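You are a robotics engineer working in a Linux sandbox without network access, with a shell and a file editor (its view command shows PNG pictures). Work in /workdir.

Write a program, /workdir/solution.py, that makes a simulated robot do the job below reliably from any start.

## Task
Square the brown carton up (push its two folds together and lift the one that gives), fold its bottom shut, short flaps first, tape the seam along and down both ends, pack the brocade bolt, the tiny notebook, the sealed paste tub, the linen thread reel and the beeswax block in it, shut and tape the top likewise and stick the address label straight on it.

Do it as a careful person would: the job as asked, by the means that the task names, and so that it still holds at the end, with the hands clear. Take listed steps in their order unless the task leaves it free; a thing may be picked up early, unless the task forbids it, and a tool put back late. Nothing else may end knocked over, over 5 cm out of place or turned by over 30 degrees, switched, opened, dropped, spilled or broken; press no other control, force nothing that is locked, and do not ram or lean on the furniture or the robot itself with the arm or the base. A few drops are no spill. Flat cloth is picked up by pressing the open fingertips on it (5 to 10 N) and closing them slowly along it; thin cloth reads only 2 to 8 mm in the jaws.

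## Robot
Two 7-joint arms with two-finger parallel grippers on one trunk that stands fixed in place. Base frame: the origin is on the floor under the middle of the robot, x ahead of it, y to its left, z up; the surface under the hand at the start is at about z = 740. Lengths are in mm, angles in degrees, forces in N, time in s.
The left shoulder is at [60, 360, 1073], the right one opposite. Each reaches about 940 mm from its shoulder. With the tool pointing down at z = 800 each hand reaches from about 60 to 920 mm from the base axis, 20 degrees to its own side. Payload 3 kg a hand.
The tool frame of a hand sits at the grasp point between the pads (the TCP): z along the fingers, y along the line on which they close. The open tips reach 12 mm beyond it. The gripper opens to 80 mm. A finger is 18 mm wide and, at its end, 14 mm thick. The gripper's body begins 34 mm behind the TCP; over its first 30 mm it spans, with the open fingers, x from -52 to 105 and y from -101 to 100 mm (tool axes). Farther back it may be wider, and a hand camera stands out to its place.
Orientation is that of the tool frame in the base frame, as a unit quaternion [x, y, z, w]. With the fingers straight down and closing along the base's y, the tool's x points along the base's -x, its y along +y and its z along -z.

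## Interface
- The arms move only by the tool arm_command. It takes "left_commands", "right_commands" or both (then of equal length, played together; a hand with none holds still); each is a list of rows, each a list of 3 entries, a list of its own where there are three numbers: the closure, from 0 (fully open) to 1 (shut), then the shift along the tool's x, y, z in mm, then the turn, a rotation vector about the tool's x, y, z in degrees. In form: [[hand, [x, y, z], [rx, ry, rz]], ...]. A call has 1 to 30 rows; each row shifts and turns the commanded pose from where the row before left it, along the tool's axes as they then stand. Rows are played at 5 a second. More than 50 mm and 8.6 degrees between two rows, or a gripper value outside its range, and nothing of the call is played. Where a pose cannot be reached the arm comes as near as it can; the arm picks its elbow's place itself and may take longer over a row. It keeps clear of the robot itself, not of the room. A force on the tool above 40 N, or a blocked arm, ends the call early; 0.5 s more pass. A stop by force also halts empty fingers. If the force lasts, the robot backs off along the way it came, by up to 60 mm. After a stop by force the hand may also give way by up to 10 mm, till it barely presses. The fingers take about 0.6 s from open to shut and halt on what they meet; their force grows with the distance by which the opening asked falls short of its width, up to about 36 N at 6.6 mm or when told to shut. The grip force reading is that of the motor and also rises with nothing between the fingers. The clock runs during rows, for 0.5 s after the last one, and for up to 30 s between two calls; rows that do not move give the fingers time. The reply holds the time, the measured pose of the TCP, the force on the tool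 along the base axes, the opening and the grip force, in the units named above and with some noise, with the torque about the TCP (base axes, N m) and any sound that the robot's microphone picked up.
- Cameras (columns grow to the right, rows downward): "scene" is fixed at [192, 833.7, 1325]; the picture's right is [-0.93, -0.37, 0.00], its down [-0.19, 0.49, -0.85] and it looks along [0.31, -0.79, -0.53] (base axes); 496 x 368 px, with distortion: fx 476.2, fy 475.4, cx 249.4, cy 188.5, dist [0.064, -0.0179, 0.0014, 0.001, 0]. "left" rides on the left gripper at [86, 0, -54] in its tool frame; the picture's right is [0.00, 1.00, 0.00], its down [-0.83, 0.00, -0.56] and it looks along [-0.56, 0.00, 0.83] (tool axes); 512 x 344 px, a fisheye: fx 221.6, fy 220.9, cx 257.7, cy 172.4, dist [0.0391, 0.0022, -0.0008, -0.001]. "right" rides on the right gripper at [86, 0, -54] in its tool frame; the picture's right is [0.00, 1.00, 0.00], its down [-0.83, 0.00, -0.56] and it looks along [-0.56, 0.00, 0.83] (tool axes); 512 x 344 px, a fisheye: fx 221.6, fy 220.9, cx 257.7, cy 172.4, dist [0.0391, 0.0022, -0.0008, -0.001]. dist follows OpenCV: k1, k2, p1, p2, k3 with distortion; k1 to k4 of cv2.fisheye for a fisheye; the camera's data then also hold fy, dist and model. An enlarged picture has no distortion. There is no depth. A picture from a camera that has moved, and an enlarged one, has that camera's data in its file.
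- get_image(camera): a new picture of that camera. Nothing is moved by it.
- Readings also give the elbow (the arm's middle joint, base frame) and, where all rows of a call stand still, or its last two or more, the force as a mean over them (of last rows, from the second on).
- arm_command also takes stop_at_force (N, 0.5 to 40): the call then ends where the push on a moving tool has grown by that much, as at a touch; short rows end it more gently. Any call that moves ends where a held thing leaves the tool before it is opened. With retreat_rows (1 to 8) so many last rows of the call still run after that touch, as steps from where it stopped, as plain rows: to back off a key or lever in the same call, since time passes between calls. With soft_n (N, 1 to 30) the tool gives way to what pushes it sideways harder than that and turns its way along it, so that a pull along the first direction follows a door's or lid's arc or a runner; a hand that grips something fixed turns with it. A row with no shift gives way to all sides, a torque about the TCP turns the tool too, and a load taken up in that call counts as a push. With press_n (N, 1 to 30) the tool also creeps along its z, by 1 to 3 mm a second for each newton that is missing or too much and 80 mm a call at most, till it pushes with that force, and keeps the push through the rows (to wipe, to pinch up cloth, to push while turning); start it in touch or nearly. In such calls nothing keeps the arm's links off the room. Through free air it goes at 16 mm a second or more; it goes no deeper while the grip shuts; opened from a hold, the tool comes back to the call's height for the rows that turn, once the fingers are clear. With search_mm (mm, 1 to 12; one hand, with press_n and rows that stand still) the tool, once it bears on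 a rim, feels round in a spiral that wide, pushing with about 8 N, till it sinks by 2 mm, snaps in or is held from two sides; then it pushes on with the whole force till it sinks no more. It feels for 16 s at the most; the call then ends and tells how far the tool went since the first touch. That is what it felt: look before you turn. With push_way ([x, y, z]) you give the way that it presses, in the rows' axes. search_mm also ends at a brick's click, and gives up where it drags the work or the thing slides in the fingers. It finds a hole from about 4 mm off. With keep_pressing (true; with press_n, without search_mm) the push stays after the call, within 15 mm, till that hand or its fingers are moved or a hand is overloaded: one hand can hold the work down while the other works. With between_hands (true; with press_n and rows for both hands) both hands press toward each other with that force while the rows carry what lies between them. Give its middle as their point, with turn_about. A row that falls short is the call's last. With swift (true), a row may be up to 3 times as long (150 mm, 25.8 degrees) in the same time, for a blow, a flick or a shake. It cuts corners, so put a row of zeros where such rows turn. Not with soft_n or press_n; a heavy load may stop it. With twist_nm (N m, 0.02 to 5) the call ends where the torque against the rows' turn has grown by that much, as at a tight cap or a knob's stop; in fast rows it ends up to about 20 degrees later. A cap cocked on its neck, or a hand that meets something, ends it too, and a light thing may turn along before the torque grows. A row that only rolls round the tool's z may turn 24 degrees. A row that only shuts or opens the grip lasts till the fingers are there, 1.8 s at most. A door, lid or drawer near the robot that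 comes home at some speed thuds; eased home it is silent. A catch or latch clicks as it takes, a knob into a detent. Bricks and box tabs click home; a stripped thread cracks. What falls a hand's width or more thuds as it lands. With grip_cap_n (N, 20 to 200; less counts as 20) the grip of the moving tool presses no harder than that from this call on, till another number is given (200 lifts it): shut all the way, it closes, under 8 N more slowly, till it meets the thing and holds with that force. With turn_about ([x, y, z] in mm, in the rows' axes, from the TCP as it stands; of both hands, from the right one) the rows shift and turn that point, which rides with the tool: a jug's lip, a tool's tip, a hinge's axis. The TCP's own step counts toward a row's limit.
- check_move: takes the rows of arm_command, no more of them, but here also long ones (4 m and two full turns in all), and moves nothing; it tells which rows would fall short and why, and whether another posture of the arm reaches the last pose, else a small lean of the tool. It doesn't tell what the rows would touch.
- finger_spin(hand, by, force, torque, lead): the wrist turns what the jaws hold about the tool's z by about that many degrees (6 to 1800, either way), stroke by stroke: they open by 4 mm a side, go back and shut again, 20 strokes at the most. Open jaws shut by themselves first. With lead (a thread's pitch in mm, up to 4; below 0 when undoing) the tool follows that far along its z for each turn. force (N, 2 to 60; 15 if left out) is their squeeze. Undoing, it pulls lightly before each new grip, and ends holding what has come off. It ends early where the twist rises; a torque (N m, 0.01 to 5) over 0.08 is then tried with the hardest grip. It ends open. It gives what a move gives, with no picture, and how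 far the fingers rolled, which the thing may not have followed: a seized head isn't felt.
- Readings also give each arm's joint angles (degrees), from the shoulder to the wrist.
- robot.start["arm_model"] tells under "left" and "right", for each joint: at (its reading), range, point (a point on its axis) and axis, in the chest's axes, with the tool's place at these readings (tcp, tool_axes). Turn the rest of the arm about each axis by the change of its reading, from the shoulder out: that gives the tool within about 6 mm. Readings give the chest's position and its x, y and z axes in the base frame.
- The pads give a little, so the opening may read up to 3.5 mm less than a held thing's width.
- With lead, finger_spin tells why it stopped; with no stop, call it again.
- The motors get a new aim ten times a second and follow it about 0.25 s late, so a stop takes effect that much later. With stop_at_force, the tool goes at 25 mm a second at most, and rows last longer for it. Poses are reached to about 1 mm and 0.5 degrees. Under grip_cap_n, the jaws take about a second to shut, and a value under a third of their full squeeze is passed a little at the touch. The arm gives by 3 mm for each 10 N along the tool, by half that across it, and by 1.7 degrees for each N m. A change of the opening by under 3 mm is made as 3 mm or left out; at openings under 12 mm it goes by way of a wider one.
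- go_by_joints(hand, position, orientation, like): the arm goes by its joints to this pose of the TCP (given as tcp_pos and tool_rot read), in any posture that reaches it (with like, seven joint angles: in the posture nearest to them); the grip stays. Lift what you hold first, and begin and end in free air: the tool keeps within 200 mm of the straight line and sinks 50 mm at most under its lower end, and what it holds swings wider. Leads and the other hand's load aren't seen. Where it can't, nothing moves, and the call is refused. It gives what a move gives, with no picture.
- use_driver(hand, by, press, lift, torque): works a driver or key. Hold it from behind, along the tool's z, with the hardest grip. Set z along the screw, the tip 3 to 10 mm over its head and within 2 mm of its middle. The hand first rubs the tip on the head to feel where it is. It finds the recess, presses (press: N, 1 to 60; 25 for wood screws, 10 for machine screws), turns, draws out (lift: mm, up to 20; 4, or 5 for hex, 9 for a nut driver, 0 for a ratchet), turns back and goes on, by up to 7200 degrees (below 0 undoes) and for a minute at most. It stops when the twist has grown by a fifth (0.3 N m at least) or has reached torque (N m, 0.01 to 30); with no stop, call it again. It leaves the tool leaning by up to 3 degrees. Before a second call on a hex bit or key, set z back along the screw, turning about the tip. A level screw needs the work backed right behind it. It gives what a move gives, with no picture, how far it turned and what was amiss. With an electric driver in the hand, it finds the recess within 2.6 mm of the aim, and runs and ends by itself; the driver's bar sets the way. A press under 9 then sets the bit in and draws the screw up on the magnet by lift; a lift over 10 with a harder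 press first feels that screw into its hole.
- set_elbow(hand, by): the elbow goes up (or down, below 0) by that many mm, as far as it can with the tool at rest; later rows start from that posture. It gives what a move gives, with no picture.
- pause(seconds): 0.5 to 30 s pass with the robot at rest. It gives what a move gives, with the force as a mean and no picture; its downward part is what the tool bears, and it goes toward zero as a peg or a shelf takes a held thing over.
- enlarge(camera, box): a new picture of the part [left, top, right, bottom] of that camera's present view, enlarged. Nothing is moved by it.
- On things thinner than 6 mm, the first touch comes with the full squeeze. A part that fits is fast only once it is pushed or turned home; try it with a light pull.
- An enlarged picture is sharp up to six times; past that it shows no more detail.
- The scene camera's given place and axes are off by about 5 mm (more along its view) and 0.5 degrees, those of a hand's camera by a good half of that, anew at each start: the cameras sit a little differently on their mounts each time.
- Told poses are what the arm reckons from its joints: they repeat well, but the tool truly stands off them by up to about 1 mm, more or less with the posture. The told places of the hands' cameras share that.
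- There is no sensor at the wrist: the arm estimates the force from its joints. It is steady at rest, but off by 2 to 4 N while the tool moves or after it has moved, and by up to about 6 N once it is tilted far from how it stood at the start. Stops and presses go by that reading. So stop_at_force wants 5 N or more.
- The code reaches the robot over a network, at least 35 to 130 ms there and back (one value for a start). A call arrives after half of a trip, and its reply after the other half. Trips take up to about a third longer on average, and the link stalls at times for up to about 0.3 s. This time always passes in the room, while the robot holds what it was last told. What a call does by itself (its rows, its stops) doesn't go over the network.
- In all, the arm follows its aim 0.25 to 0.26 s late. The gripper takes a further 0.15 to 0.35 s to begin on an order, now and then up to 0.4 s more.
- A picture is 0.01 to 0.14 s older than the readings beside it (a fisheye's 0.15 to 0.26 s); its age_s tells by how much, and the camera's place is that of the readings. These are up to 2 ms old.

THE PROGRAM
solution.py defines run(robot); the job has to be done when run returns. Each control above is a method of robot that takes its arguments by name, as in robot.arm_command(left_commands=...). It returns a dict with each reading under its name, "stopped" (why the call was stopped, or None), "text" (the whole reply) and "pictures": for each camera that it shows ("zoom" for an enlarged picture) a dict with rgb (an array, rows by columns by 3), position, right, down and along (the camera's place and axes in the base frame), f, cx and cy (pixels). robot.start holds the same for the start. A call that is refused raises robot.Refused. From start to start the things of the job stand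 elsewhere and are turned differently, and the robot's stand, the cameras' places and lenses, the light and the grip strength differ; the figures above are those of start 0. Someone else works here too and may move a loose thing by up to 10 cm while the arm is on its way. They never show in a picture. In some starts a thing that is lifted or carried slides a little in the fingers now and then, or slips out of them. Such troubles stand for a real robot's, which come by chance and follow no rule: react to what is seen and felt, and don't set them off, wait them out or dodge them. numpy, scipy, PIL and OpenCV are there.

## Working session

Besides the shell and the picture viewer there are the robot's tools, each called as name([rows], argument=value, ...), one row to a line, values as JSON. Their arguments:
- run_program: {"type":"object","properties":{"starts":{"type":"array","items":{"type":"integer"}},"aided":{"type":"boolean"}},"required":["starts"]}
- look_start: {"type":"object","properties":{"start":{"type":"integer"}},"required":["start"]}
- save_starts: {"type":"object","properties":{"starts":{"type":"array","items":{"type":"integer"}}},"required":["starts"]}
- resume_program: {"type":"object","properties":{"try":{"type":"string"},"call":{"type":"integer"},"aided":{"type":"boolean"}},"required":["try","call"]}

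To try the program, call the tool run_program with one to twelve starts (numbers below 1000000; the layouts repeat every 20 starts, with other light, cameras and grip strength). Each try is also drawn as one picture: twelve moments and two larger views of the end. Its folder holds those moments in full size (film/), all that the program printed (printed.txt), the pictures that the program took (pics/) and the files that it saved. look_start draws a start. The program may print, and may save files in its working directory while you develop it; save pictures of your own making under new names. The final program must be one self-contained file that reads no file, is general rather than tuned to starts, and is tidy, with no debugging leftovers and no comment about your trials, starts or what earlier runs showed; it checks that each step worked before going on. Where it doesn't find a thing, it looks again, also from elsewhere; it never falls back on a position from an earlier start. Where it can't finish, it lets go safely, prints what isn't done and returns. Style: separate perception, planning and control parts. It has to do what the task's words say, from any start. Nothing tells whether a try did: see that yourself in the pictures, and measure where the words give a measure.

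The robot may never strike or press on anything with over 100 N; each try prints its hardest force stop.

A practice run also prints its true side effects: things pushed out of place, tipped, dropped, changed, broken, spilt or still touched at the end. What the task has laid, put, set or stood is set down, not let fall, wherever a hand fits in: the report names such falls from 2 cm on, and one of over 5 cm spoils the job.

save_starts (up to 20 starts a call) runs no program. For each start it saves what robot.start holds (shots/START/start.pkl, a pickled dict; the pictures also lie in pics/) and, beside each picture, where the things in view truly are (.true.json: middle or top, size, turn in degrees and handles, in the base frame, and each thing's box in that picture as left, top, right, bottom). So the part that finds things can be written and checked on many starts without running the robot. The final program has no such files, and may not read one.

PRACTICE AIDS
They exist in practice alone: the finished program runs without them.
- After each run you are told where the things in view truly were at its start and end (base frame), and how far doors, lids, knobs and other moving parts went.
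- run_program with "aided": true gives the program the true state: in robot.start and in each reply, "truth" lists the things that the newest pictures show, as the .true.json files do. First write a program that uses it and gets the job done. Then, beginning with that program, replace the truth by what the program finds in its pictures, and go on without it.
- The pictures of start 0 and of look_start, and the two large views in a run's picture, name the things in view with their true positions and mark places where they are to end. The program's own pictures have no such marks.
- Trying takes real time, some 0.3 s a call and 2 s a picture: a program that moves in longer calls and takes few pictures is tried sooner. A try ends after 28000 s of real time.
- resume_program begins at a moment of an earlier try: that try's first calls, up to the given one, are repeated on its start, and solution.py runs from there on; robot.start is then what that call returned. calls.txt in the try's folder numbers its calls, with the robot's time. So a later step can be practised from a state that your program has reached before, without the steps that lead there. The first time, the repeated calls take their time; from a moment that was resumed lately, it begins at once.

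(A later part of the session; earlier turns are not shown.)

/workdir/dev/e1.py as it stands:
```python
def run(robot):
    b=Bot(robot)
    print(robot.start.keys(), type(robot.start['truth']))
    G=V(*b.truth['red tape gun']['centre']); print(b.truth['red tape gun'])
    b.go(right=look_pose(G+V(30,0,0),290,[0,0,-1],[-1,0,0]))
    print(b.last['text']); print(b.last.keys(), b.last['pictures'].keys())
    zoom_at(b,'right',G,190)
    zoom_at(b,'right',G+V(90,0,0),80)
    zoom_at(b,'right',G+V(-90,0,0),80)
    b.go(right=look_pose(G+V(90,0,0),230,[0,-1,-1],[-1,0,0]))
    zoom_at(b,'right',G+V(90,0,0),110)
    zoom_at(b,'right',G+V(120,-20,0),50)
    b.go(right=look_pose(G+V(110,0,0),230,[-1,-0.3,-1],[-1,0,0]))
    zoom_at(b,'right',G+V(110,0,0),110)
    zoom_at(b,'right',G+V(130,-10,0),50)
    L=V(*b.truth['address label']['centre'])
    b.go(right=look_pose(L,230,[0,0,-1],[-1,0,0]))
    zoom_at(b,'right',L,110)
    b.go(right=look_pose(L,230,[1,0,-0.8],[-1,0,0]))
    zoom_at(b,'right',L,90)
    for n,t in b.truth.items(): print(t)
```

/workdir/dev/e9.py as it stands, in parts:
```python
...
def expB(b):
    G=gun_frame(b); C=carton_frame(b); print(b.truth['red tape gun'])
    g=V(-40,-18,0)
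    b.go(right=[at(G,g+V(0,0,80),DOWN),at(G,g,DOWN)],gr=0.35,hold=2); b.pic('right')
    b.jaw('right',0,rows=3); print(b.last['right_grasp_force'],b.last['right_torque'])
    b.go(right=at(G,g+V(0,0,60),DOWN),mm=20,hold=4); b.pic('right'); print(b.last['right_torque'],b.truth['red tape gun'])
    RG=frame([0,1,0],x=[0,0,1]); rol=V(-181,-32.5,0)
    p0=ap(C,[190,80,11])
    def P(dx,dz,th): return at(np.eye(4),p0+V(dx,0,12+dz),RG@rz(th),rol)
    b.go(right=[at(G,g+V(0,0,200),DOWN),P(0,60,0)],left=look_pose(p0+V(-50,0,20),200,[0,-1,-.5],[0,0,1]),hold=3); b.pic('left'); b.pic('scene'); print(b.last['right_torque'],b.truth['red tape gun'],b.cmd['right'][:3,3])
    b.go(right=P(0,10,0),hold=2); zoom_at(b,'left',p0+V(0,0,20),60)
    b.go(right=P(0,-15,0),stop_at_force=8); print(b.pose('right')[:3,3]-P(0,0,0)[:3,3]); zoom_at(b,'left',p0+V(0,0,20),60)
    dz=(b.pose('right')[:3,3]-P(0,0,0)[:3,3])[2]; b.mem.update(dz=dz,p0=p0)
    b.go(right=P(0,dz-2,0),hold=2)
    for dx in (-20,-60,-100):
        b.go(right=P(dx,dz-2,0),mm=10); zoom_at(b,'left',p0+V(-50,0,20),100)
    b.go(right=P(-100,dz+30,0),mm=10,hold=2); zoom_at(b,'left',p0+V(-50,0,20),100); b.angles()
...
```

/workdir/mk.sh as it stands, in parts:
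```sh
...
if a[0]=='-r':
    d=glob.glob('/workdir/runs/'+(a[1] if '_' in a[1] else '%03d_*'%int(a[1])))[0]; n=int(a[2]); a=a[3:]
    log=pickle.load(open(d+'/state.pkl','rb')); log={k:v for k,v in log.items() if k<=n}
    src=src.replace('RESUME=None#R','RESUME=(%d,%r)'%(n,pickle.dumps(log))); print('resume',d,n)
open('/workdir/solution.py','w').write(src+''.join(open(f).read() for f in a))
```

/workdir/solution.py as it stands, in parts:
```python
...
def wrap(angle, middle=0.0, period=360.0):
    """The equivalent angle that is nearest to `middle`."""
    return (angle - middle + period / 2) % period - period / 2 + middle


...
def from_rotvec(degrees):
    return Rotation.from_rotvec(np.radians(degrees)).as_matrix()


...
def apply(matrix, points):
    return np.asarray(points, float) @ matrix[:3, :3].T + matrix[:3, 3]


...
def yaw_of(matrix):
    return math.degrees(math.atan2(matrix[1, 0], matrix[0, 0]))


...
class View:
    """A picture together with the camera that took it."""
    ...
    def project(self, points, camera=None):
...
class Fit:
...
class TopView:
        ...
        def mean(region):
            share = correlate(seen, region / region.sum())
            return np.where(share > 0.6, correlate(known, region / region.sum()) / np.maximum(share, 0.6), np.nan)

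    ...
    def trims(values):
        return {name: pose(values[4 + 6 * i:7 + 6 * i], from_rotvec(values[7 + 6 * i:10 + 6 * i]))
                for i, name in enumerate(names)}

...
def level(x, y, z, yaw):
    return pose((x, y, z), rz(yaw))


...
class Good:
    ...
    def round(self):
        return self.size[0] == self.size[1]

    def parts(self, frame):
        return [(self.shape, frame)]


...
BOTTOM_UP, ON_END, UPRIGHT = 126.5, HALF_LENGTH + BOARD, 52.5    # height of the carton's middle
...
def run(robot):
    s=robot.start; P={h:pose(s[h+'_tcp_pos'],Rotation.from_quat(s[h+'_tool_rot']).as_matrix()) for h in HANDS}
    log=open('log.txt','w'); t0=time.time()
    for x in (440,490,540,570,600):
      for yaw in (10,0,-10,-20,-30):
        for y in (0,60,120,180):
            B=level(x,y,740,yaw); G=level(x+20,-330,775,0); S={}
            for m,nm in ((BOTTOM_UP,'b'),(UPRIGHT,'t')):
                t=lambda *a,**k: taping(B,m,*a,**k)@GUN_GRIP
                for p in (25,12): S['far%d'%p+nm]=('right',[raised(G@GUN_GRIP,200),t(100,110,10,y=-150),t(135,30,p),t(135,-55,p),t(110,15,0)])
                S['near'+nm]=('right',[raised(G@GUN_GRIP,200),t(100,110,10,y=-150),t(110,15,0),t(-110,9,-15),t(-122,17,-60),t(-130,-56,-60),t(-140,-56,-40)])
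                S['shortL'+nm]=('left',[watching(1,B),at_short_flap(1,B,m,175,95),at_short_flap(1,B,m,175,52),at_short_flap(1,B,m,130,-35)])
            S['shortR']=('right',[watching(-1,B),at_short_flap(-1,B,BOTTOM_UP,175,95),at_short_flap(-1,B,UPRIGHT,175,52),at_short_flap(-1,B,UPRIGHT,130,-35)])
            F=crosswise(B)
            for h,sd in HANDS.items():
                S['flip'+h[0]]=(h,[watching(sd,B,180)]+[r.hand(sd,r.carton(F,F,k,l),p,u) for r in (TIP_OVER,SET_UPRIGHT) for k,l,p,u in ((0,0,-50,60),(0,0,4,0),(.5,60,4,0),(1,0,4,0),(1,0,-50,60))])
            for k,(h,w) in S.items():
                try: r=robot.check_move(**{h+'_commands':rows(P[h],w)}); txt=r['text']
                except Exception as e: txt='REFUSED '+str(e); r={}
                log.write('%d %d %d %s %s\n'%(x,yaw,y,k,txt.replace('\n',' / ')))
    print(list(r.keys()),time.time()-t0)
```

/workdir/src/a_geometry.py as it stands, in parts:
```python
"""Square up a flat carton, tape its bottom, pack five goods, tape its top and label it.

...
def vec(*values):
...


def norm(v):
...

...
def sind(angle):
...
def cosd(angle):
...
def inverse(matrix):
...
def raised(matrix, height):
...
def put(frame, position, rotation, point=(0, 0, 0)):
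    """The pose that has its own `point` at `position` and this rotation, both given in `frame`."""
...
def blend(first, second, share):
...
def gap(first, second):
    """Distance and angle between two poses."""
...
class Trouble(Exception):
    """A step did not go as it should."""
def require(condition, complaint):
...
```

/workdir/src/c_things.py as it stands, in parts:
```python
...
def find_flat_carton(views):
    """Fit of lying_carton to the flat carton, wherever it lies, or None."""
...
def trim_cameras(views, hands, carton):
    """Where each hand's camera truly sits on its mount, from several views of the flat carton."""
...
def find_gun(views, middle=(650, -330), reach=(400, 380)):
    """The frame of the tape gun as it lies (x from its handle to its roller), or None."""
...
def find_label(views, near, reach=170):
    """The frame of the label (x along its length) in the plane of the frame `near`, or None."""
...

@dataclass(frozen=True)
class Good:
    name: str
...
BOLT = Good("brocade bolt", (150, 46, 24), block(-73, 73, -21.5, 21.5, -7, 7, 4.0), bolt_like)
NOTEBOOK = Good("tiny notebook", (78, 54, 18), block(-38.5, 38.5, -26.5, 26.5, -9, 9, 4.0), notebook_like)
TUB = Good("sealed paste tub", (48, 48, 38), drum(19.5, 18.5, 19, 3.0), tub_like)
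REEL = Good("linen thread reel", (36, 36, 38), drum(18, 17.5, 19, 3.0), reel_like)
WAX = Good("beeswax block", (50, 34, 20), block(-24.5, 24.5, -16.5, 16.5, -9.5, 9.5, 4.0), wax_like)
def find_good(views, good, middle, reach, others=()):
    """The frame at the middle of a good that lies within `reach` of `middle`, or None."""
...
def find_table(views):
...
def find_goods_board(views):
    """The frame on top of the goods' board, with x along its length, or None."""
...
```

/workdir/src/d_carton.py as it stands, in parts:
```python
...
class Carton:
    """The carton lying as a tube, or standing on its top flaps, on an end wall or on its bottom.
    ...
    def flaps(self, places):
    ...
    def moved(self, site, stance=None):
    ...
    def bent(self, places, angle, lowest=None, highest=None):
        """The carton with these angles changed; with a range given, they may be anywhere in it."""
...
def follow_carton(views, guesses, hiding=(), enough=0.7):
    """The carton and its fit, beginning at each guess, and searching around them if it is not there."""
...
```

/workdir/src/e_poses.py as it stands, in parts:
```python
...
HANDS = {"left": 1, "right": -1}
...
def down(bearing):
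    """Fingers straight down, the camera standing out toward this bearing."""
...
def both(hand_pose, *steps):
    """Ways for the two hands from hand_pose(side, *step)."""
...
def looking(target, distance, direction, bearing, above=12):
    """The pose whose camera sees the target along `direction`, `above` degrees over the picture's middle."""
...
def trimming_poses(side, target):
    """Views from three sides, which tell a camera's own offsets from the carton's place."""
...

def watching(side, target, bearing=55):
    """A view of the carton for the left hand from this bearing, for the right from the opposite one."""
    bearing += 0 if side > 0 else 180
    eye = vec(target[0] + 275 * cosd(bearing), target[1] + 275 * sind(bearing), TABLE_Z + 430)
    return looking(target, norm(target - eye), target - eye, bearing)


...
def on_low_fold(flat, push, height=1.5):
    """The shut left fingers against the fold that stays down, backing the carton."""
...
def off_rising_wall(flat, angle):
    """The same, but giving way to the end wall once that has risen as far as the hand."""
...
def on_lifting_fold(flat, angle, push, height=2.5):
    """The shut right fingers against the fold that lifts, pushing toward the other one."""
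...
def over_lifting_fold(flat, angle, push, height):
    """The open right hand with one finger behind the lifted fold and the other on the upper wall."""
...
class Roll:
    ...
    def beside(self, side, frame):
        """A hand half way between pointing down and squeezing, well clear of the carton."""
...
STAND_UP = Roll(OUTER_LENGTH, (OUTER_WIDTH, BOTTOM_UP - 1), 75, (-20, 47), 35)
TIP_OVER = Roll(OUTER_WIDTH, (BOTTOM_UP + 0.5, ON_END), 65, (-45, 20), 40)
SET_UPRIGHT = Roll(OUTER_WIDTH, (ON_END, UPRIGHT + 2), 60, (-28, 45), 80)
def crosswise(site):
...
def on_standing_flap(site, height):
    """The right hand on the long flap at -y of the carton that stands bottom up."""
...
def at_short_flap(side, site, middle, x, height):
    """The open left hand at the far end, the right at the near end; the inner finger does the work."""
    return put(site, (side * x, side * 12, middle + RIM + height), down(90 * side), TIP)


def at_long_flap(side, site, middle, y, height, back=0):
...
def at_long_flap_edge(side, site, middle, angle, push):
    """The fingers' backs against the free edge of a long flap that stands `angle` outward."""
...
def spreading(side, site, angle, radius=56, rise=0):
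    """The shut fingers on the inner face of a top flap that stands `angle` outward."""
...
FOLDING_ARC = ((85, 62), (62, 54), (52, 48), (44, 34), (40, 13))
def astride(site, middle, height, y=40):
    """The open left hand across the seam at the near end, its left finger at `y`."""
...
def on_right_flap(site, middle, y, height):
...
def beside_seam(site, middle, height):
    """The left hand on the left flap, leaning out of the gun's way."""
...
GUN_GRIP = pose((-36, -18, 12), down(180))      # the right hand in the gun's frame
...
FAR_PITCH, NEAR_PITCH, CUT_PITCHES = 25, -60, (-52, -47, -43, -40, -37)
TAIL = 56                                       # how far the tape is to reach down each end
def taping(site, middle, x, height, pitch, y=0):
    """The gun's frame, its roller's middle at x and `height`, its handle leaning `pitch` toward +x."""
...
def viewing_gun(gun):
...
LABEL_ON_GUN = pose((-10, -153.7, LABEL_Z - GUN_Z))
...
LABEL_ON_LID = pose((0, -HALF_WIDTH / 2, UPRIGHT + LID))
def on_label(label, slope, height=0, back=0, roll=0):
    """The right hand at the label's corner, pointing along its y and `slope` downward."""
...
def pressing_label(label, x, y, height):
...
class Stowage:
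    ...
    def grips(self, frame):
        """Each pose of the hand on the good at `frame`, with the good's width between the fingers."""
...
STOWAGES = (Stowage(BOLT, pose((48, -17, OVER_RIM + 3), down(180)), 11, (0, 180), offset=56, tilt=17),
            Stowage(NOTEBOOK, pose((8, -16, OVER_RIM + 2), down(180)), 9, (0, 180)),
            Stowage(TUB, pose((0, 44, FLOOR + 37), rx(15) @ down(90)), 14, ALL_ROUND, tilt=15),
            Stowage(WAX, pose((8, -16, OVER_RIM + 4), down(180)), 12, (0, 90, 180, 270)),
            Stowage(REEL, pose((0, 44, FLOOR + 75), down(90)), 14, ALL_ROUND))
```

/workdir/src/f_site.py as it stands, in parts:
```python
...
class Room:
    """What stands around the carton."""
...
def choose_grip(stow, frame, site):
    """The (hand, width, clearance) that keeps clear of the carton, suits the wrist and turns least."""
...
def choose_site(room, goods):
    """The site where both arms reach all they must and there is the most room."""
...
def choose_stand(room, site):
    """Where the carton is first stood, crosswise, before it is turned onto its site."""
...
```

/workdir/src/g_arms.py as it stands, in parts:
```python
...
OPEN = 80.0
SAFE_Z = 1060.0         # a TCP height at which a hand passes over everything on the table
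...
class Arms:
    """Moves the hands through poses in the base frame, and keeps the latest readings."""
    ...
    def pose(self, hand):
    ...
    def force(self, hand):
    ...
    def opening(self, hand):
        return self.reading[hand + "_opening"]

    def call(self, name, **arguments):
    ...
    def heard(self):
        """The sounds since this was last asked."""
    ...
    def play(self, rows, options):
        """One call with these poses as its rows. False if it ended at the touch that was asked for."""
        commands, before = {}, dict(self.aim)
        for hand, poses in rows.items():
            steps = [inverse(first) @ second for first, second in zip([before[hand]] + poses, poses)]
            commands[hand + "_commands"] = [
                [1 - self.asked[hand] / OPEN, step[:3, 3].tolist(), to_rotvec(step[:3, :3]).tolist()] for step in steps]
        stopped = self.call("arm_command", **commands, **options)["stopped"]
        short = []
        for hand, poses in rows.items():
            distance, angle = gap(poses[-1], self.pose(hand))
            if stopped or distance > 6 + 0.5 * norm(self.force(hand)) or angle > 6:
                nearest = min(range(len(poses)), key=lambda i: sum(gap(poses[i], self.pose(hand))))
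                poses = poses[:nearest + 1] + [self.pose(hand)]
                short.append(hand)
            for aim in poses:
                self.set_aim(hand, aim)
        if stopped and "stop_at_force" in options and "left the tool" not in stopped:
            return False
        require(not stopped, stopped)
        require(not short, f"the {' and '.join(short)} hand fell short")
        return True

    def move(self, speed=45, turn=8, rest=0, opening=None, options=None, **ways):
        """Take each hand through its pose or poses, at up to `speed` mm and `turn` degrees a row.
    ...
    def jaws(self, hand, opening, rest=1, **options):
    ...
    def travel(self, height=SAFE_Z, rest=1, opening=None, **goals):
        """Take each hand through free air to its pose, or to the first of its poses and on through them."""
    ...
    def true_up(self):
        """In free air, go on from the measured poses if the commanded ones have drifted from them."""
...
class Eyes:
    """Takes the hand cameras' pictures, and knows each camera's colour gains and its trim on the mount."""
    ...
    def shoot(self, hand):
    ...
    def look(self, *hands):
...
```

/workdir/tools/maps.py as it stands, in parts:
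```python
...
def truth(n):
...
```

```bash
cd /workdir; python3 - <<'E'
p='src/g_arms.py'; s=open(p).read()
s=s.replace(''' and "left the tool" not in stopped''','')
open(p,'w').write(s)
E
cat > src/h_job.py <<'E'
# =============================================================================
# Control: the steps of the job
# =============================================================================

TRIES = 3
CARRY_Z = 1010.0


class Job:
    """Each step begins with a look, acts, and raises Trouble unless it sees or feels that it worked."""

    def __init__(self, robot):
        self.arms = Arms(robot)
        self.eyes = Eyes(self.arms)
        self.room = self.site = self.label = None
        self.goods = {}                     # where each good was last seen
        self.guesses, self.seen = [], None  # what the carton may be like now, and what it was seen to be
        self.holds_gun = False

    def steps(self):
        return [("find the things", self.survey),
                ("square the carton up", self.square),
                ("stand it bottom up", self.stand_up),
                ("turn it lengthwise", self.turn_onto_site),
                ("fold its bottom shut", self.fold),
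                ("tape its bottom", self.tape),
                ("tip it onto its end", partial(self.turn_over, TIP_OVER, BOTTOM_UP, ON_END)),
                ("set it upright", partial(self.turn_over, SET_UPRIGHT, ON_END, UPRIGHT)),
                ("spread its top flaps", self.spread),
                *[(f"pack the {stow.good.name}", partial(self.pack, stow)) for stow in STOWAGES],
                ("fold its top shut", self.fold),
                ("tape its top", self.tape),
                ("stick the label on", self.stick_label)]

    def attempt(self, name, step):
        for _ in range(TRIES):
            try:
                step()
                return True
            except Trouble as trouble:
                print(f"Trouble while trying to {name}: {trouble}")
                self.withdraw()
        return False

    def withdraw(self):
        """Let go, and bring both hands back the way their fingers point, and up."""
        arms = self.arms
        for hand in HANDS:
            try:
                if hand == "right" and self.holds_gun:
                    self.return_gun()
                if arms.opening(hand) > arms.asked[hand] + 1:
                    arms.jaws(hand, min(OPEN, arms.opening(hand) + 10), 3)
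                back = arms.aim[hand] @ pose((0, 0, -35))
                arms.move(speed=25, rest=1, **{hand: [back, raised(back, max(0, SAFE_Z - back[2, 3]))]})
            except Trouble as trouble:
                print(f"Trouble while withdrawing the {hand} hand: {trouble}")

    # Keeping track of the carton.

    def expect(self, *guesses):
        """Say what the carton may be like once the hands have been at it, the intended state first."""
        self.guesses, self.seen = list(guesses), None

    def sight_carton(self, *hands):
        """The carton as these hands' cameras show it from where they are, or None."""
        carton, found = follow_carton(self.eyes.look(*hands), self.guesses, self.eyes.hands())
        self.seen = carton if found.support > 0.55 and found.count > 40 else None
        if self.seen:
            self.guesses = [carton]
        return self.seen

    def watch(self, bearing=55):
        self.arms.travel(**both(watching, (self.guesses[0].middle, bearing)))
        self.arms.true_up()

    def carton(self):
        """The carton as it is now, looked at from several sides if need be."""
        for bearing in (55, 90, 125):
            if not self.seen:
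                self.watch(bearing)
                self.sight_carton(*HANDS)
        require(self.seen, "the carton is not to be seen in a known state")
        return self.seen

    # The steps.

    def survey(self):
        arms, eyes = self.arms, self.eyes
        shots = []
        for x in (400, 520, 300):
            arms.travel(opening=OPEN, **both(survey_pose, (x,)))
            shots += [eyes.shoot(hand) for hand in HANDS]
            views = eyes.views(shots)
            flat, board, gun = find_flat_carton(views), find_goods_board(views), find_gun(views)
            if not any(thing is None for thing in (flat, board, gun)):
                break
        else:
            raise Trouble("the carton, the goods' board or the tape gun is not to be seen")
        middle = Carton(LYING, flat.values).middle
        aside = {"left": viewing_goods(board), "right": viewing_gun(gun)}
        near = {}
        for hand, other in (("left", "right"), ("right", "left")):
            for view in trimming_poses(HANDS[hand], middle):
                arms.travel(height=980, **{hand: view, other: aside[other]})
                shots.append(eyes.shoot(hand))
            near[other] = eyes.shoot(other)
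        eyes.trims = {}
        eyes.trims, flat = trim_cameras(eyes.views(shots), [hand for hand, _ in shots], flat.values)
        require(flat.support > 0.6, "the views of the flat carton do not agree")
        views = eyes.views(shots + list(near.values()))
        goods_view, gun_view = eyes.views([near["left"], near["right"]])
        self.room = Room(find_table(views), find_goods_board(views), find_gun([gun_view]))
        require(not any(thing is None for thing in vars(self.room).values()), "the table's layout is not clear")
        self.label = self.room.gun @ LABEL_ON_GUN
        self.goods = find_goods([goods_view], self.room.goods_board)
        self.site = choose_site(self.room, self.goods)
        self.seen = Carton(LYING, vec(*flat.values, 0, 0, 0, 0))
        self.guesses = [self.seen]

    def square(self):
        arms = self.arms
        carton = self.carton()
        if carton.shear < 10:
            for _ in range(TRIES):
                flat = carton.site
                arms.travel(height=950, opening=0, left=on_low_fold(flat, -15, 130),
                            right=on_lifting_fold(flat, carton.shear, -15, 130))
                carton = self.sight_carton(*HANDS) or self.carton()
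                if gap(flat, carton.site)[0] < 15:
                    break
            self.expect(carton.bent([SHEAR], 13, 2, 60))
            self.part_walls(carton.site, carton.shear)
            angle = 13
        else:
            angle = carton.shear
            arms.travel(opening={"left": 0, "right": OPEN}, left=raised(off_rising_wall(carton.site, angle), 150),
                        right=over_lifting_fold(carton.site, angle, -8, 150))
        self.expect(carton.bent([SHEAR], 83, 2, 110))
        self.raise_wall(carton.site, angle)
        require(self.carton().shear > 65, "the carton fell flat again")

    def part_walls(self, flat, angle):
        """Push the two folds together and lift the one that gives, till the walls stay apart."""
        arms = self.arms
        arms.move(left=[on_low_fold(flat, -8, 4), on_low_fold(flat, -3)], rest=1,
                  right=[on_lifting_fold(flat, angle, -8, 5), on_lifting_fold(flat, angle, -3)])
        steps = ((2, 2.5), (5.5, 2.5), (5.5, 11), (11, 11), (16, 7), (20, 5), (26, 4), (32, 4), (38, 4))
        arms.move(speed=8, left=[on_low_fold(flat, push) for _, push in steps],
                  right=[on_lifting_fold(flat, max(angle, step), push) for step, push in steps])
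        arms.move(left=on_low_fold(flat, 0),
                  right=[on_lifting_fold(flat, *step) for step in ((28, 2), (18, 0), (12, -8))])

    def raise_wall(self, flat, angle):
        """Carry the lifted fold up and well past square, and hold it there: the card springs back."""
        arms = self.arms

        def holding(at):
            return over_lifting_fold(flat, at, 2, np.interp(at, (40, 60), (3, -1)))

        arms.move(opening={"right": OPEN}, left=off_rising_wall(flat, angle),
                  right=[over_lifting_fold(flat, angle, -8, height) for height in (70, 3)])
        angles = [angle, *np.arange(5 * (angle // 5) + 10, 101, 5)]
        arms.move(left=[off_rising_wall(flat, at) for at in angles], right=[holding(at) for at in angles])
        away = pose(flat[:3, 0] * -25 + (0, 0, 25)) @ arms.aim["left"]
        arms.move(left=[away, put(flat, (-330, 0, 250), down(180))])
        arms.move(right=[holding(at) for at in range(105, 131, 5)], rest=30)
        arms.move(speed=25, right=[holding(at) for at in range(125, 89, -5)]
                  + [pose(flat[:3, 0] * out + (0, 0, up)) @ holding(90) for out, up in ((30, 8), (60, 60))])

    def roll(self, roll, start, end):
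        """Squeeze the carton between the hands, lift it, roll it a quarter turn and set it down."""
        arms = self.arms

        def hands(*steps):
            return both(roll.hand, *[(roll.carton(start, end, share, lift), push, rise)
                                     for share, lift, push, rise in steps])

        arms.travel(opening=30, rest=0, **both(roll.beside, (start,)))
        arms.move(rest=1, **hands((0, 0, -50, 100), (0, 0, -28, 0)))
        arms.move(speed=10, rest=2, **hands((0, 0, 4, 0)))
        lift = roll.lift
        arms.move(speed=30, turn=7, **hands((0, lift / 2, 4, 0), (0.3, lift, 4, 0), (0.7, 0.9 * lift, 4, 0), (1, 20, 4, 0)))
        arms.move(speed=20, rest=1, **hands((1, 0, 4, 0)))
        away = hands((1, 0, -15, 0), (1, 0, -50, 20), (1, 0, -70, 130))
        arms.move(**{hand: away[hand] + [roll.beside(side, end)] for hand, side in HANDS.items()})

    def stand_up(self):
        carton = self.carton()
        if carton.stance == LYING:
            stand = choose_stand(self.room, self.site)
            self.expect(carton.moved(stand, BOTTOM_UP).bent([SHEAR], carton.shear, 60, 100),
                        carton.bent([SHEAR], carton.shear, 40, 110))
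            grip_height = STAND_UP.heights[0] + STAND_UP.grip[1]
            self.roll(STAND_UP, carton.site @ pose((grip_height * cosd(carton.shear) / sind(carton.shear), 0, 0)), stand)
        require(self.carton().stance == BOTTOM_UP, "the carton does not stand")

    def off_site(self, carton):
        distance, angle = gap(carton.site, self.site)
        return distance > 18 or angle > 6

    def turn_onto_site(self):
        """Take the carton by a standing flap, and turn it so that its seam runs away from the robot."""
        arms = self.arms
        carton = self.carton()
        if self.off_site(carton):
            start = carton.site
            arms.travel(opening={"right": 40}, right=[on_standing_flap(start, 60), on_standing_flap(start, 0)])
            self.expect(carton.moved(self.site).bent([SHEAR], carton.shear, 60, 100), carton)
            require(arms.jaws("right", 0) > 0.8, "the fingers missed the flap")
            arms.move(turn=7, rest=1, right=[on_standing_flap(blend(start, self.site, share), 12)
                                             for share in np.linspace(0, 1, 7)] + [on_standing_flap(self.site, 0)])
            arms.jaws("right", 30)
            arms.move(right=on_standing_flap(self.site, 60))
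        require(not self.off_site(self.carton()), "the carton is not on its site")

    def fold(self):
        if self.carton().flaps(LONG_FLAPS).max() < 15:
            self.fold_short_flaps()
        self.crease_long_flaps()

    def fold_short_flaps(self):
        """Bend both short flaps in, far past level, so that they stay down."""
        arms = self.arms
        carton = self.carton()
        hands = partial(both, lambda side, x, height: at_short_flap(side, carton.site, carton.stance, x, height))
        wide = 180 - 55 * sind(min(0, carton.flaps(SHORT_FLAPS).min()))
        self.expect(carton.bent(SHORT_FLAPS, 90, -10, 110).bent([SHEAR], 90, 80, 100))
        arms.travel(opening=OPEN, rest=0, **hands((wide, 130), (wide, 52)))
        arms.move(speed=12, **hands((165, 52), (135, 48), (119, 35), (119, -36), (137, -36)))
        arms.call("pause", seconds=5)
        arms.move(**hands((119, -20), (119, 110)))
        require(self.carton().flaps(SHORT_FLAPS).min() > 65, "a short flap stands up again")

    def crease_long_flaps(self):
        """Bend both long flaps in at once, raising them first if they are spread. They spring half way back."""
        arms = self.arms
        carton = self.carton()
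        hands = partial(both, lambda side, *step: at_long_flap(side, carton.site, carton.stance, *step))
        edges = partial(both, lambda side, *step: at_long_flap_edge(side, carton.site, carton.stance, *step))
        outward = min(90, -carton.flaps(LONG_FLAPS).min())
        self.expect(carton.bent(LONG_FLAPS, 50 if outward < 20 else 25, -95, 90))
        if outward < 20:
            arms.travel(opening=OPEN, rest=0, **hands((125, 130), (100 + max(0, outward), 58)))
        else:
            arms.travel(opening=OPEN, rest=0, **edges((outward, -20)))
            arms.move(speed=12, **edges((outward, -1), *[(angle, 0) for angle in np.linspace(outward, 0, 10)[1:]]))
        arms.move(speed=12, **hands((62, 56), (52, 50), (44, 36), (42, 15), (42, 3)))
        arms.call("pause", seconds=4)
        arms.move(speed=25, **hands((42, 60), (110, 130)))
        require(self.carton().flaps(LONG_FLAPS).min() > 10, "a long flap did not take its fold")

    def hold_shut(self, carton):
        """Press both long flaps down with the left hand; if they stand steeply, the right folds one first."""
        arms, site, middle = self.arms, carton.site, carton.stance
        if carton.flaps(LONG_FLAPS).min() < 42:
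            arms.travel(opening={"left": OPEN, "right": 0}, rest=0,
                        left=astride(site, middle, 150, 200), right=on_right_flap(site, middle, 110, 130))
            arms.move(speed=14, right=[on_right_flap(site, middle, *step) for step in (*FOLDING_ARC, (40, -3))])
            arms.move(speed=14, rest=1, left=[astride(site, middle, height, y) for y, height in (*FOLDING_ARC, (40, -8))])
            arms.move(right=[on_right_flap(site, middle, *step) for step in ((42, 40), (130, 130))])
        else:
            arms.travel(opening=OPEN, rest=0, left=astride(site, middle, 70), right=watching(-1, carton.middle, 110))
            arms.move(speed=14, rest=1, left=astride(site, middle, -8))
        require(8 < arms.force("left")[2] < 36, "the flaps do not lie as they should under the left hand")

    def take_gun(self):
        arms = self.arms
        for _ in range(TRIES):
            arms.travel(opening={"right": 60}, right=viewing_gun(self.room.gun))
            gun = find_gun(self.eyes.look("right"))
            require(gun is not None, "the tape gun is not to be seen")
            moved, self.room.gun = gap(gun, self.room.gun)[0], gun
            if moved < 15:
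                break
        grip = gun @ GUN_GRIP
        arms.move(right=[raised(grip, 70), raised(grip, 35)])
        require(arms.move(right=grip, options={"stop_at_force": 12}), "the fingers met something beside the gun's handle")
        require(20 < arms.jaws("right", 0, grip_cap_n=200) < 24, "the fingers missed the gun's handle")
        self.holds_gun = True

    def return_gun(self):
        arms, grip = self.arms, self.room.gun @ GUN_GRIP
        here = arms.aim["right"]
        arms.move(right=[raised(here, max(0, 1100 - here[2, 3])), raised(grip, 250), raised(grip, 25)])
        arms.move(speed=12, rest=1, right=raised(grip, 1))
        self.holds_gun = False
        arms.jaws("right", 55, 2)
        arms.move(right=raised(grip, 120))

    def lay_tape(self, site, middle):
        """One strip: up the far end, along the seam and down the near end, where the blade cuts it."""
        arms = self.arms

        def gun(*steps):
            return [taping(site, middle, *step) @ GUN_GRIP for step in steps]

        def check(where):
            require(20 < arms.opening("right") < 25, f"the gun has shifted in the fingers {where}")
            sounds = arms.heard()
            require("rip" in sounds and "snap" not in sounds, f"no tape ran off the roll {where}")

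        arms.move(right=[raised(arms.aim["right"], 200)] + gun((130, 100, 20, -200), (155, 25, FAR_PITCH), (135, -TAIL, FAR_PITCH)))
        arms.heard()
        arms.move(speed=8, rest=1, right=gun((117, -TAIL, FAR_PITCH)))
        arms.move(speed=10, right=gun((117, -10, FAR_PITCH)))
        arms.move(speed=8, turn=5, right=gun((117, 4, FAR_PITCH), (116, 15, FAR_PITCH), (106, 15, 0)))
        arms.move(speed=8, turn=4, rest=1, right=gun((105, 8, 0), (80, 8, 0)))
        check("at the far end")
        arms.move(left=[astride(site, middle, 60), pose(site[:3, 1] * 60) @ beside_seam(site, middle, 70),
                        beside_seam(site, middle, 10)])
        arms.move(speed=8, rest=1, left=beside_seam(site, middle, -9))
        arms.move(speed=15, rest=1, right=gun((50, 9, -15), (-110, 9, -15)))
        check("along the seam")
        arms.move(speed=10, turn=7, right=gun((-116, 17, -20), (-122, 17, NEAR_PITCH), (-130, 8, NEAR_PITCH), (-130, -4, NEAR_PITCH)))
        arms.move(speed=6, rest=1, right=gun((-117, -6, NEAR_PITCH)))
        arms.move(speed=8, rest=1, right=gun((-117, -TAIL - 2, NEAR_PITCH)))
        check("at the near end")
        for pitch in CUT_PITCHES:
            arms.move(speed=6, rest=1, right=gun((-117, -TAIL - 2, pitch)))
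            if "snap" in arms.heard():
                break
        arms.move(speed=8, right=gun((-140, -TAIL - 2, pitch)))
        arms.move(right=gun((-145, 50, -20), (0, 100, 0, -250)))

    def tape(self):
        carton = self.carton()
        self.expect(carton.bent(LONG_FLAPS, SHUT, 0, 90))
        self.hold_shut(carton)
        self.take_gun()
        self.lay_tape(carton.site, carton.stance)
        self.arms.move(left=pose((0, 30, 100)) @ self.arms.aim["left"])
        self.return_gun()
        require(self.carton().flaps(LONG_FLAPS).min() > 82, "the tape does not hold the flaps down")

    def turn_over(self, roll, before, after):
        carton = self.carton()
        if carton.stance == before:
            rolled = carton.moved(self.site, after)
            if after == UPRIGHT:
                rolled = rolled.bent([SHEAR], 180 - carton.shear).bent(LONG_FLAPS + SHORT_FLAPS, 0, -30, 30)
            self.expect(rolled, carton)
            self.roll(roll, crosswise(carton.site), crosswise(self.site))
        require(self.carton().stance == after, "the carton did not roll over")

    def spread(self):
        """Bend the long top flaps out and down, so that they stay out of the hand's way."""
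        arms = self.arms
        carton = self.carton()
        hands = partial(both, lambda side, *step: spreading(side, carton.site, *step))
        inward = max(0, carton.flaps(LONG_FLAPS).max()) + 12
        self.expect(carton.bent(LONG_FLAPS, -90, -120, 20))
        arms.travel(opening=0, rest=0, **hands((-inward, 56, 70), (-inward,)))
        arms.move(speed=13, **hands(*[(angle,) for angle in range(0, 151, 10)]))
        arms.call("pause", seconds=4)
        arms.move(speed=25, **hands((120,), (90,), (90, 56, 120)))
        require(self.carton().flaps(LONG_FLAPS).max() < -70, "a long flap stands up again")

    def reach_for(self, stow, site):
        """Bring the left hand over a good, looking till it stays put. Gives the grip and its width."""
        arms, good = self.arms, stow.good
        for _ in range(TRIES + 1):
            frame = self.goods.pop(good.name, None)
            if frame is None:
                arms.travel(height=CARRY_Z, left=viewing_goods(self.room.goods_board))
                frame = find_good(self.eyes.look("left"), good, self.room.goods_board[:2, 3], (280, 280), self.goods.values())
                if frame is None:
                    continue
            grip, width, _ = choose_grip(stow, frame, site)
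            arms.travel(height=CARRY_Z, opening=min(OPEN, width + 26), left=raised(grip, 90))
            found = find_good(self.eyes.look("left"), good, frame[:2, 3], (170, 170), self.goods.values())
            if found is not None:
                self.goods[good.name] = found
                if norm(found[:2, 3] - frame[:2, 3]) < 12:
                    return min(stow.grips(found), key=lambda option: gap(option[0], grip)[1])
        raise Trouble(f"the {good.name} is not to be seen")

    def pack(self, stow):
        arms, site = self.arms, self.carton().site
        grip, width = self.reach_for(stow, site)
        arms.move(left=raised(grip, 25))
        require(arms.move(left=grip, options={"stop_at_force": 10}), "the fingers met something on their way down")
        require(abs(arms.jaws("left", 0, grip_cap_n=20) - width + 1) < 5, "the fingers missed it")
        del self.goods[stow.good.name]
        release = site @ stow.release
        arms.travel(height=CARRY_Z, rest=0, left=raised(release, 30))
        arms.move(speed=10, rest=1, left=release)
        require(arms.opening("left") > width - 8, "it slipped out of the fingers")
        arms.jaws("left", width + 7, 3)
        arms.move(left=raised(release, CARRY_Z - release[2, 3]))
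        self.expect(*self.guesses)
        self.sight_carton("right")

    def stick_label(self):
        arms = self.arms
        carton = self.carton()
        arms.travel(opening={"left": 0, "right": 30}, right=viewing_gun(self.label @ inverse(LABEL_ON_GUN)))
        label = find_label(self.eyes.look("right"), self.label)
        require(label is not None, "the label is not to be seen")
        self.label = label
        arms.travel(height=960, rest=0, right=[on_label(label, 27, 50, 50), on_label(label, 27, 0, 30)])
        arms.move(speed=10, rest=1, right=on_label(label, 27))
        arms.jaws("right", 0)
        arms.move(speed=6, right=[on_label(label @ pose((0, y, 0)), slope, height)
                                  for slope, y, height in ((27, 0, 4), (24, 0, 10), (24, 2, 20), (22, 5, 32), (18, 5, 50), (10, 0, 90))])
        place = carton.site @ LABEL_ON_LID
        self.expect(carton)
        arms.move(rest=3, opening={"left": 0}, left=pressing_label(place, 30, 190, 150),
                  right=[on_label(label, 5, 170), on_label(place, 5, 90, 0, 15), on_label(place, 5, 45, 0, 15)])
        arms.move(speed=6, turn=4, rest=2, right=[on_label(place, 5, 22, 0, 15), on_label(place, 5, 18)])
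        arms.move(left=[pressing_label(place, 25, 17, height) for height in (60, 20)])
        arms.move(speed=6, rest=2, left=pressing_label(place, 25, 17, -3))
        arms.move(opening=14, rest=3, right=on_label(place, 5, 22))
        arms.move(speed=6, right=on_label(place @ pose((0, -40, 0)), 5, 22))
        arms.move(right=on_label(place @ pose((0, -150, 0)), 5, 80))
        for x, y in ((-30, 17), (-30, -22), (30, -22)):
            here = arms.aim["left"]
            arms.move(speed=25, left=[raised(here, 20), pressing_label(place, x, y, 17)])
            arms.move(speed=8, rest=1, left=pressing_label(place, x, y, -3))
        place = self.carton().site @ LABEL_ON_LID
        label = find_label(self.eyes.look(*HANDS), place)
        require(label is not None, "the label is not on the carton")


def run(robot):
    job = Job(robot)
    steps = job.steps()
    for i, (name, step) in enumerate(steps):
        if not job.attempt(name, step):
            print("Not done: " + ", ".join(name for name, _ in steps[i:]) + ".")
            return
    print("The carton is packed, taped and labelled.")
E
python3 - <<'E'
p='/workdir/src/c_things.py'; s=open(p).read()
s=s.replace('''@dataclass
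class Table:''','''def find_goods(views, board):
    """The frames of the goods on and around their board, by name; the plainest are looked for first."""
    frames = {}
    for good in (NOTEBOOK, WAX, TUB, BOLT, REEL):
        frame = find_good(views, good, board[:2, 3], (250, 250), frames.values())
        if frame is not None:
            frames[good.name] = frame
    return frames


@dataclass
class Table:''')
open(p,'w').write(s)
p='/workdir/src/e_poses.py'; s=open(p).read()
s=s.replace('''def watching(side''','''def viewing_goods(board):
    return looking(board[:3, 3], 340, (0.3, 0, -1), 180, 12)


def watching(side''')
open(p,'w').write(s)
E
```

```text
(no output)
```

```bash
cd /workdir; cat > dev/truth.py <<'E'
# ---- dev: truth helpers ----
from scipy.optimize import least_squares
np.set_printoptions(precision=1,suppress=True,linewidth=200)
def true_carton(truth,guesses):
    obs=[]
    for t in truth:
        n=t['name']
        if not n.startswith('brown carton') or 'centre' not in t: continue
        lg='left' not in n and 'right' not in n
        if 'flap' in n: obs.append((t['pivot'],[1,2,7,8] if lg else [4,5,10,11],t))
        else: obs.append((t['centre'],[0,6] if lg else [3,9],t))
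    if len(obs)<3: return None
    P=np.array([o[0] for o in obs]); best=None
    for g in guesses:
        def pts(v):
            ps=g.parts(np.concatenate([v,g.values[4:]]))
            return np.array([apply(f,(0,-1.5,0)) if i%3==0 else f[:3,3] for i,(s,f) in enumerate(ps)])
        for dx,dy,ds in [(0,0,0)]+[(a,b,c) for c in ((0,-40,-75) if g.stance==LYING else (0,)) for a in (0,-70,70) for b in (0,-70,70)]:
            v=g.values[:4]+(dx,dy,0,ds)
            for it in range(3):
                Q=pts(v); idx=[min(o[1],key=lambda i:norm(Q[i]-p)) for o,p in zip(obs,P)]
                v=least_squares(lambda w:np.concatenate([(pts(w)[idx]-P).ravel(),(w-g.values[:4])*.01]),v,max_nfev=6).x
            rms=np.sqrt(((pts(v)[idx]-P)**2).sum(1).mean())
            if best is None or rms<best[0]:
                val=np.concatenate([v,g.values[4:]]); known=[0,1,2,3]
                for i,o in zip(idx,obs):
                    if i%3==1 and g.stance!=LYING: val[4+i//3]=o[2]['now']; known.append(4+i//3)
                best=(rms,Carton(g.stance,val),known)
            if best[0]<3: return best
    return best
def tframe(t,dyaw=0): return level(*t['centre'],t['yaw']+dyaw)
E
cat > dev/harness.py <<'E'
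# ---- dev harness ----
import pickle,time,traceback,base64,zlib
CHEAT=True; RESUME=None; ONLY=None; EXTRA=True#OPT
LOG=[]; STATES={}
class Spy:
    def __init__(s,r,n): s.r=r; s.Refused=r.Refused; s.start=r.start; s.n=n; s.truth={}; s.note(r.start)
    def note(s,r):
        tr=r.get('truth') or []
        if isinstance(tr,dict): tr=tr.get('things',tr)
        for t in tr: s.truth[t['name']]=dict(t,n=s.n)
        return tr
    def __getattr__(s,name):
        def f(**k):
            s.n+=1; r=getattr(s.r,name)(**k); tr=s.note(r)
            e=dict(kind='call',n=s.n,name=name,truth=tr,opts={a:b for a,b in k.items() if 'commands' not in a},rows={a:len(b) for a,b in k.items() if 'commands' in a},
                   r={a:b for a,b in r.items() if a not in('pictures','truth','text')},heard=[l for l in r['text'].split('\n') if l.strip() and (l.split(':')[0] not in r or l.startswith('heard')) and not l.startswith('truth')])
            e['pics']={c:dict(p,rgb=cv2.imencode('.png',np.asarray(p['rgb'],np.uint8))[1].tobytes()) for c,p in (r.get('pictures') or {}).items()}
            for p in (r.get('pictures') or {}).values(): p['n']=s.n
            LOG.append(e); return r
        return f
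    def fresh(s,n): return [t for t in s.truth.values() if t['n']>=n]
_play=Arms.play
def play(s,rows,options):
    try: return _play(s,rows,options)
    finally:
        if LOG and LOG[-1]['kind']=='call': LOG[-1]['aim']={h:p[-1] for h,p in rows.items()}
Arms.play=play
_views=Eyes.views
def views(s,shots):
    vs=_views(s,shots)
    for v,(h,p) in zip(vs,shots): v.src=(p.get('n'),h,s.trims.get(h),s.gains[h])
    return vs
Eyes.views=views
def say(*a): print('  #%d'%SPY.n,*a); LOG.append(dict(kind='say',n=SPY.n,text=' '.join(map(str,a))))
_follow=follow_carton
def follow_carton(vs,guesses,hiding=(),**k):
    t0=time.process_time(); c,f=_follow(vs,guesses,hiding,**k); dt=time.process_time()-t0
    tc=true_carton(SPY.fresh(min(v.src[0] for v in vs)),guesses) if SPY.truth else None
    LOG.append(dict(kind='carton',n=SPY.n,views=[v.src for v in vs],guesses=[vars(g) for g in guesses],hands=[f_ for _,f_ in hiding[::len(HAND_SHAPES)]],got=vars(c),support=f.support,count=f.count,dt=dt,true=tc and (tc[0],vars(tc[1]),tc[2])))
    if tc:
        d=np.zeros(8); d[tc[2]]=(c.values-tc[1].values)[tc[2]]
        bad=c.stance!=tc[1].stance or f.support<=.55 or np.abs(d[:2]).max()>3 or abs(d[2])>1.5 or abs(d[3])>3 or np.abs(d[4:]).max()>12
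        if tc[0]>4: say('carton in no known state, rms %.0f'%tc[0])
        elif bad:
            if not CHEAT: say('carton off',np.round(d).astype(int),'%.2f'%f.support)
            if CHEAT: return tc[1],Fit(tc[1].values,1,200)
    return c,f
def _spied(fn,name_of,dyaw_of,per):
    def g(vs,*a,**k):
        t0=time.process_time(); F=fn(vs,*a,**k); dt=time.process_time()-t0; name=name_of(a); t=SPY.truth.get(name)
        if t and t['n']<min(v.src[0] for v in vs): t=None
        LOG.append(dict(kind='thing',n=SPY.n,name=name,views=[v.src for v in vs],args=[x.name if isinstance(x,Good) else list(x) if hasattr(x,'mapping') else x for x in a],got=F,true=t,dt=dt))
        if t:
            T_=tframe(t,dyaw_of(name)); rd='tub' in name or 'reel' in name
            e=None if F is None else np.append(F[:3,3]-T_[:3,3],0 if rd else wrap(yaw_of(F)-yaw_of(T_),0,per))
            if e is None or np.abs(e).max()>4.5:
                if len(vs)==1: say(name,'off',e if e is None else np.round(e).astype(int))
                if CHEAT: return level(*t['centre'],wrap(yaw_of(T_),0,per))
        return F
    return g
find_gun=_spied(find_gun,lambda a:'red tape gun',lambda n:0,360)
find_label=_spied(find_label,lambda a:'address label',lambda n:90,180)
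find_good=_spied(find_good,lambda a:a[0].name,lambda n:0 if 'wax' in n else 90,180)
def dump(job):
    st={k:v for k,v in vars(job).items() if k not in('arms','eyes')}
    def plain(v):
        if isinstance(v,(Carton,Room,Table)): return ('@',type(v).__name__,{k:plain(x) for k,x in vars(v).items()})
        return [plain(x) for x in v] if isinstance(v,list) else v
    return pickle.dumps(dict(job={k:plain(v) for k,v in st.items()},arms={k:v for k,v in vars(job.arms).items() if k not in('robot','reading')},eyes={k:v for k,v in vars(job.eyes).items() if k!='arms'}))
def undump(job,b):
    def full(v):
        if isinstance(v,tuple) and v and isinstance(v[0],str) and v[0]=='@': return globals()[v[1]](**{k:full(x) for k,x in v[2].items()})
        return [full(x) for x in v] if isinstance(v,list) else v
    d=pickle.loads(b); vars(job).update({k:full(v) for k,v in d['job'].items()}); vars(job.arms).update(d['arms']); vars(job.eyes).update(d['eyes'])
def scene_zoom(job,P,half):
    if not hasattr(SPY.r,'get_image'): return
    c=SPY.__dict__.get('cam') or SPY.__dict__.setdefault('cam',job.arms.call('get_image',camera='scene')['pictures']['scene'])
    u,v=View(dict(c,model=None)).project(P); r=half*c['f']/norm(P-c['position'])
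    job.arms.call('enlarge',camera='scene',box=[int(max(0,u-r)),int(max(0,v-r*.75)),int(min(496,u+r)),int(min(368,v+r*.75))])
def save(): pickle.dump(dict(log=LOG,states=STATES),open('log.pkl','wb'))
_withdraw=Job.withdraw
def withdraw(s):
    LOG.append(dict(kind='say',n=SPY.n,text='withdraw')); print('   (call %d)'%SPY.n)
    if EXTRA: s.arms.call('get_image',camera='scene')
    _withdraw(s)
Job.withdraw=withdraw
def run(robot):
    global SPY
    SPY=Spy(robot,RESUME[0] if RESUME else 0); job=Job(SPY); t0=time.time(); first=0; marks=[]
    if RESUME: first=RESUME[1]; undump(job,zlib.decompress(base64.b85decode(RESUME[2])))
    try:
        if 'experiment' in globals(): experiment(job); return
        for i,(name,step) in list(enumerate(job.steps()))[first:ONLY]:
            STATES[i]=(SPY.n,dump(job)); LOG.append(dict(kind='say',n=SPY.n,text='STEP %d %s'%(i,name)))
            ok=job.attempt(name,step)
            if EXTRA and ('tape' in name or 'label' in name or 'reel' in name): scene_zoom(job,job.guesses[0].middle,190)
            save()
            if not ok: print('FAILED step',i,name); break
        else: STATES[i+1]=(SPY.n,dump(job)); print('all steps done')
    except Exception: print(traceback.format_exc()[-700:])
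    finally: save(); print('clock %.0f real %.0f'%(job.arms.reading['clock'],time.time()-t0))
E
cat > build.py <<'E'
#!/usr/bin/env python3
"""./build.py final | [nocheat] [noextra] [only=N] [resume=RUNDIR:STEP] [x=dev/exp.py]"""
import sys,glob,pickle,base64,zlib
a=sys.argv[1:]; o=dict(x.split('=') for x in a if '=' in x)
src=''.join(open(f).read() for f in sorted(glob.glob('/workdir/src/*.py')))
if 'final' not in a:
    h=open('/workdir/dev/harness.py').read(); R=None
    if 'resume' in o:
        d,i=o['resume'].split(':'); d=glob.glob('/workdir/runs/'+d+'*')[0]; n,b=pickle.load(open(d+'/log.pkl','rb'))['states'][int(i)]
        R=(n,int(i),base64.b85encode(zlib.compress(b)).decode()); print('resume',d.split('/')[-1],'call',n)
    h=h.replace('CHEAT=True; RESUME=None; ONLY=None; EXTRA=True#OPT','CHEAT=%r; RESUME=%r; ONLY=%s; EXTRA=%r'%('nocheat' not in a,R,o.get('only'),'noextra' not in a))
    src+=open('/workdir/dev/truth.py').read()+h+(open(o['x']).read() if 'x' in o else '')
compile(src,'solution.py','exec'); open('/workdir/solution.py','w').write(src)
E
chmod +x build.py; ./build.py; cat > tools/dry.py <<'E'
"""kinematic dry run of the control code with faked perception"""
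import sys,pickle,glob,traceback
exec(''.join(open(f).read() for f in sorted(glob.glob('/workdir/src/*.py'))))
n=sys.argv[1] if len(sys.argv)>1 else '100'
d=pickle.load(open('/workdir/runs/051_start%s/views.pkl'%n,'rb')); tr=d['truth']
class Fake:
    class Refused(Exception): pass
    def __init__(s):
        s.start=d['start']; s.P={h:pose(s.start[h+'_tcp_pos'],Rotation.from_quat(s.start[h+'_tool_rot']).as_matrix()) for h in HANDS}; s.o=dict.fromkeys(HANDS,80.); s.t=0; s.n=0; s.np=0; s.k={h:[v['pic'] for v in d['log'] if v['hand']==h] for h in HANDS}; s.trace=[]
    def rep(s,**k):
        s.n+=1; r=dict(text='heard: rip',stopped=None,clock=s.t,**k)
        for h in HANDS: r.update({h+'_tcp_pos':s.P[h][:3,3],h+'_tool_rot':Rotation.from_matrix(s.P[h][:3,:3]).as_quat(),h+'_force':[0,0,15.],h+'_torque':[0,0,0.],h+'_opening':s.o[h],h+'_grasp_force':0})
        return r
    def arm_command(s,left_commands=None,right_commands=None,**k):
        if left_commands and right_commands: assert len(left_commands)==len(right_commands)
        for h,rows in (('left',left_commands),('right',right_commands)):
            for c,p,w in rows or []:
                assert 0<=c<=1 and norm(p)<=50 and norm(w)<=8.6 and len(rows)<=30,(c,p,w)
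                s.P[h]=s.P[h]@pose(p,from_rotvec(w)); s.o[h]=80*(1-c)
        s.t+=.2*len(left_commands or right_commands)+.6; return s.rep()
    def pause(s,seconds): s.t+=seconds; return s.rep()
    def check_move(s,**k): return dict(s.rep(),text='every row is in reach')
    def get_image(s,camera): s.np+=1; L=s.k[camera]; return s.rep(pictures={camera:L.pop(0) if len(L)>1 else L[0]})
    def __getattr__(s,name): return lambda **k: s.rep()
def require(c,m): pass
def follow_carton(v,g,h=(),**k): return Carton(g[0].stance,g[0].values),Fit(None,1,200)
def tframe(t,dy=0): return level(*t['centre'],t['yaw']+dy)
find_good=lambda v,g,*a,**k: tframe(tr[g.name],0 if g is WAX else 90)
find_gun=lambda *a,**k: tframe(tr['red tape gun'])
find_label=lambda v,near,*a,**k: near
r=Fake(); job=Job(r)
for name,step in job.steps():
    step(); print('%-28s t=%.0f calls %d pics %d'%(name,r.t,r.n,r.np),{h:round(b) for h,b in job.arms.bearing.items()})
print(job.site[:2,3],yaw_of(job.site))
E
python3 tools/dry.py
```

```text
find the things              t=27 calls 17 pics 10 {'left': 180, 'right': -18}
square the carton up         t=66 calls 32 pics 14 {'left': 55, 'right': -125}
stand it bottom up           t=93 calls 41 pics 16 {'left': 55, 'right': -125}
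turn it lengthwise           t=110 calls 49 pics 18 {'left': 55, 'right': -125}
fold its bottom shut         t=142 calls 63 pics 22 {'left': 55, 'right': -125}
tape its bottom              t=222 calls 97 pics 25 {'left': 55, 'right': -125}
tip it onto its end          t=249 calls 106 pics 27 {'left': 55, 'right': -125}
set it upright               t=275 calls 115 pics 29 {'left': 55, 'right': -125}
spread its top flaps         t=293 calls 122 pics 31 {'left': 55, 'right': -125}
pack the brocade bolt        t=315 calls 133 pics 33 {'left': 182, 'right': -125}
pack the tiny notebook       t=334 calls 143 pics 35 {'left': 182, 'right': -125}
pack the sealed paste tub    t=352 calls 153 pics 37 {'left': 92, 'right': -125}
pack the beeswax block       t=372 calls 163 pics 39 {'left': 182, 'right': -125}
pack the linen thread reel   t=391 calls 173 pics 41 {'left': 92, 'right': -125}
fold its top shut            t=429 calls 188 pics 45 {'left': 55, 'right': -125}
tape its top                 t=522 calls 225 pics 48 {'left': 55, 'right': -125}
stick the label on           t=569 calls 249 pics 53 {'left': 55, 'right': -125}
[464.   23.4] 1.5999999999999996
```

```bash
cd /workdir; ./build.py
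```

```text
(no output)
```

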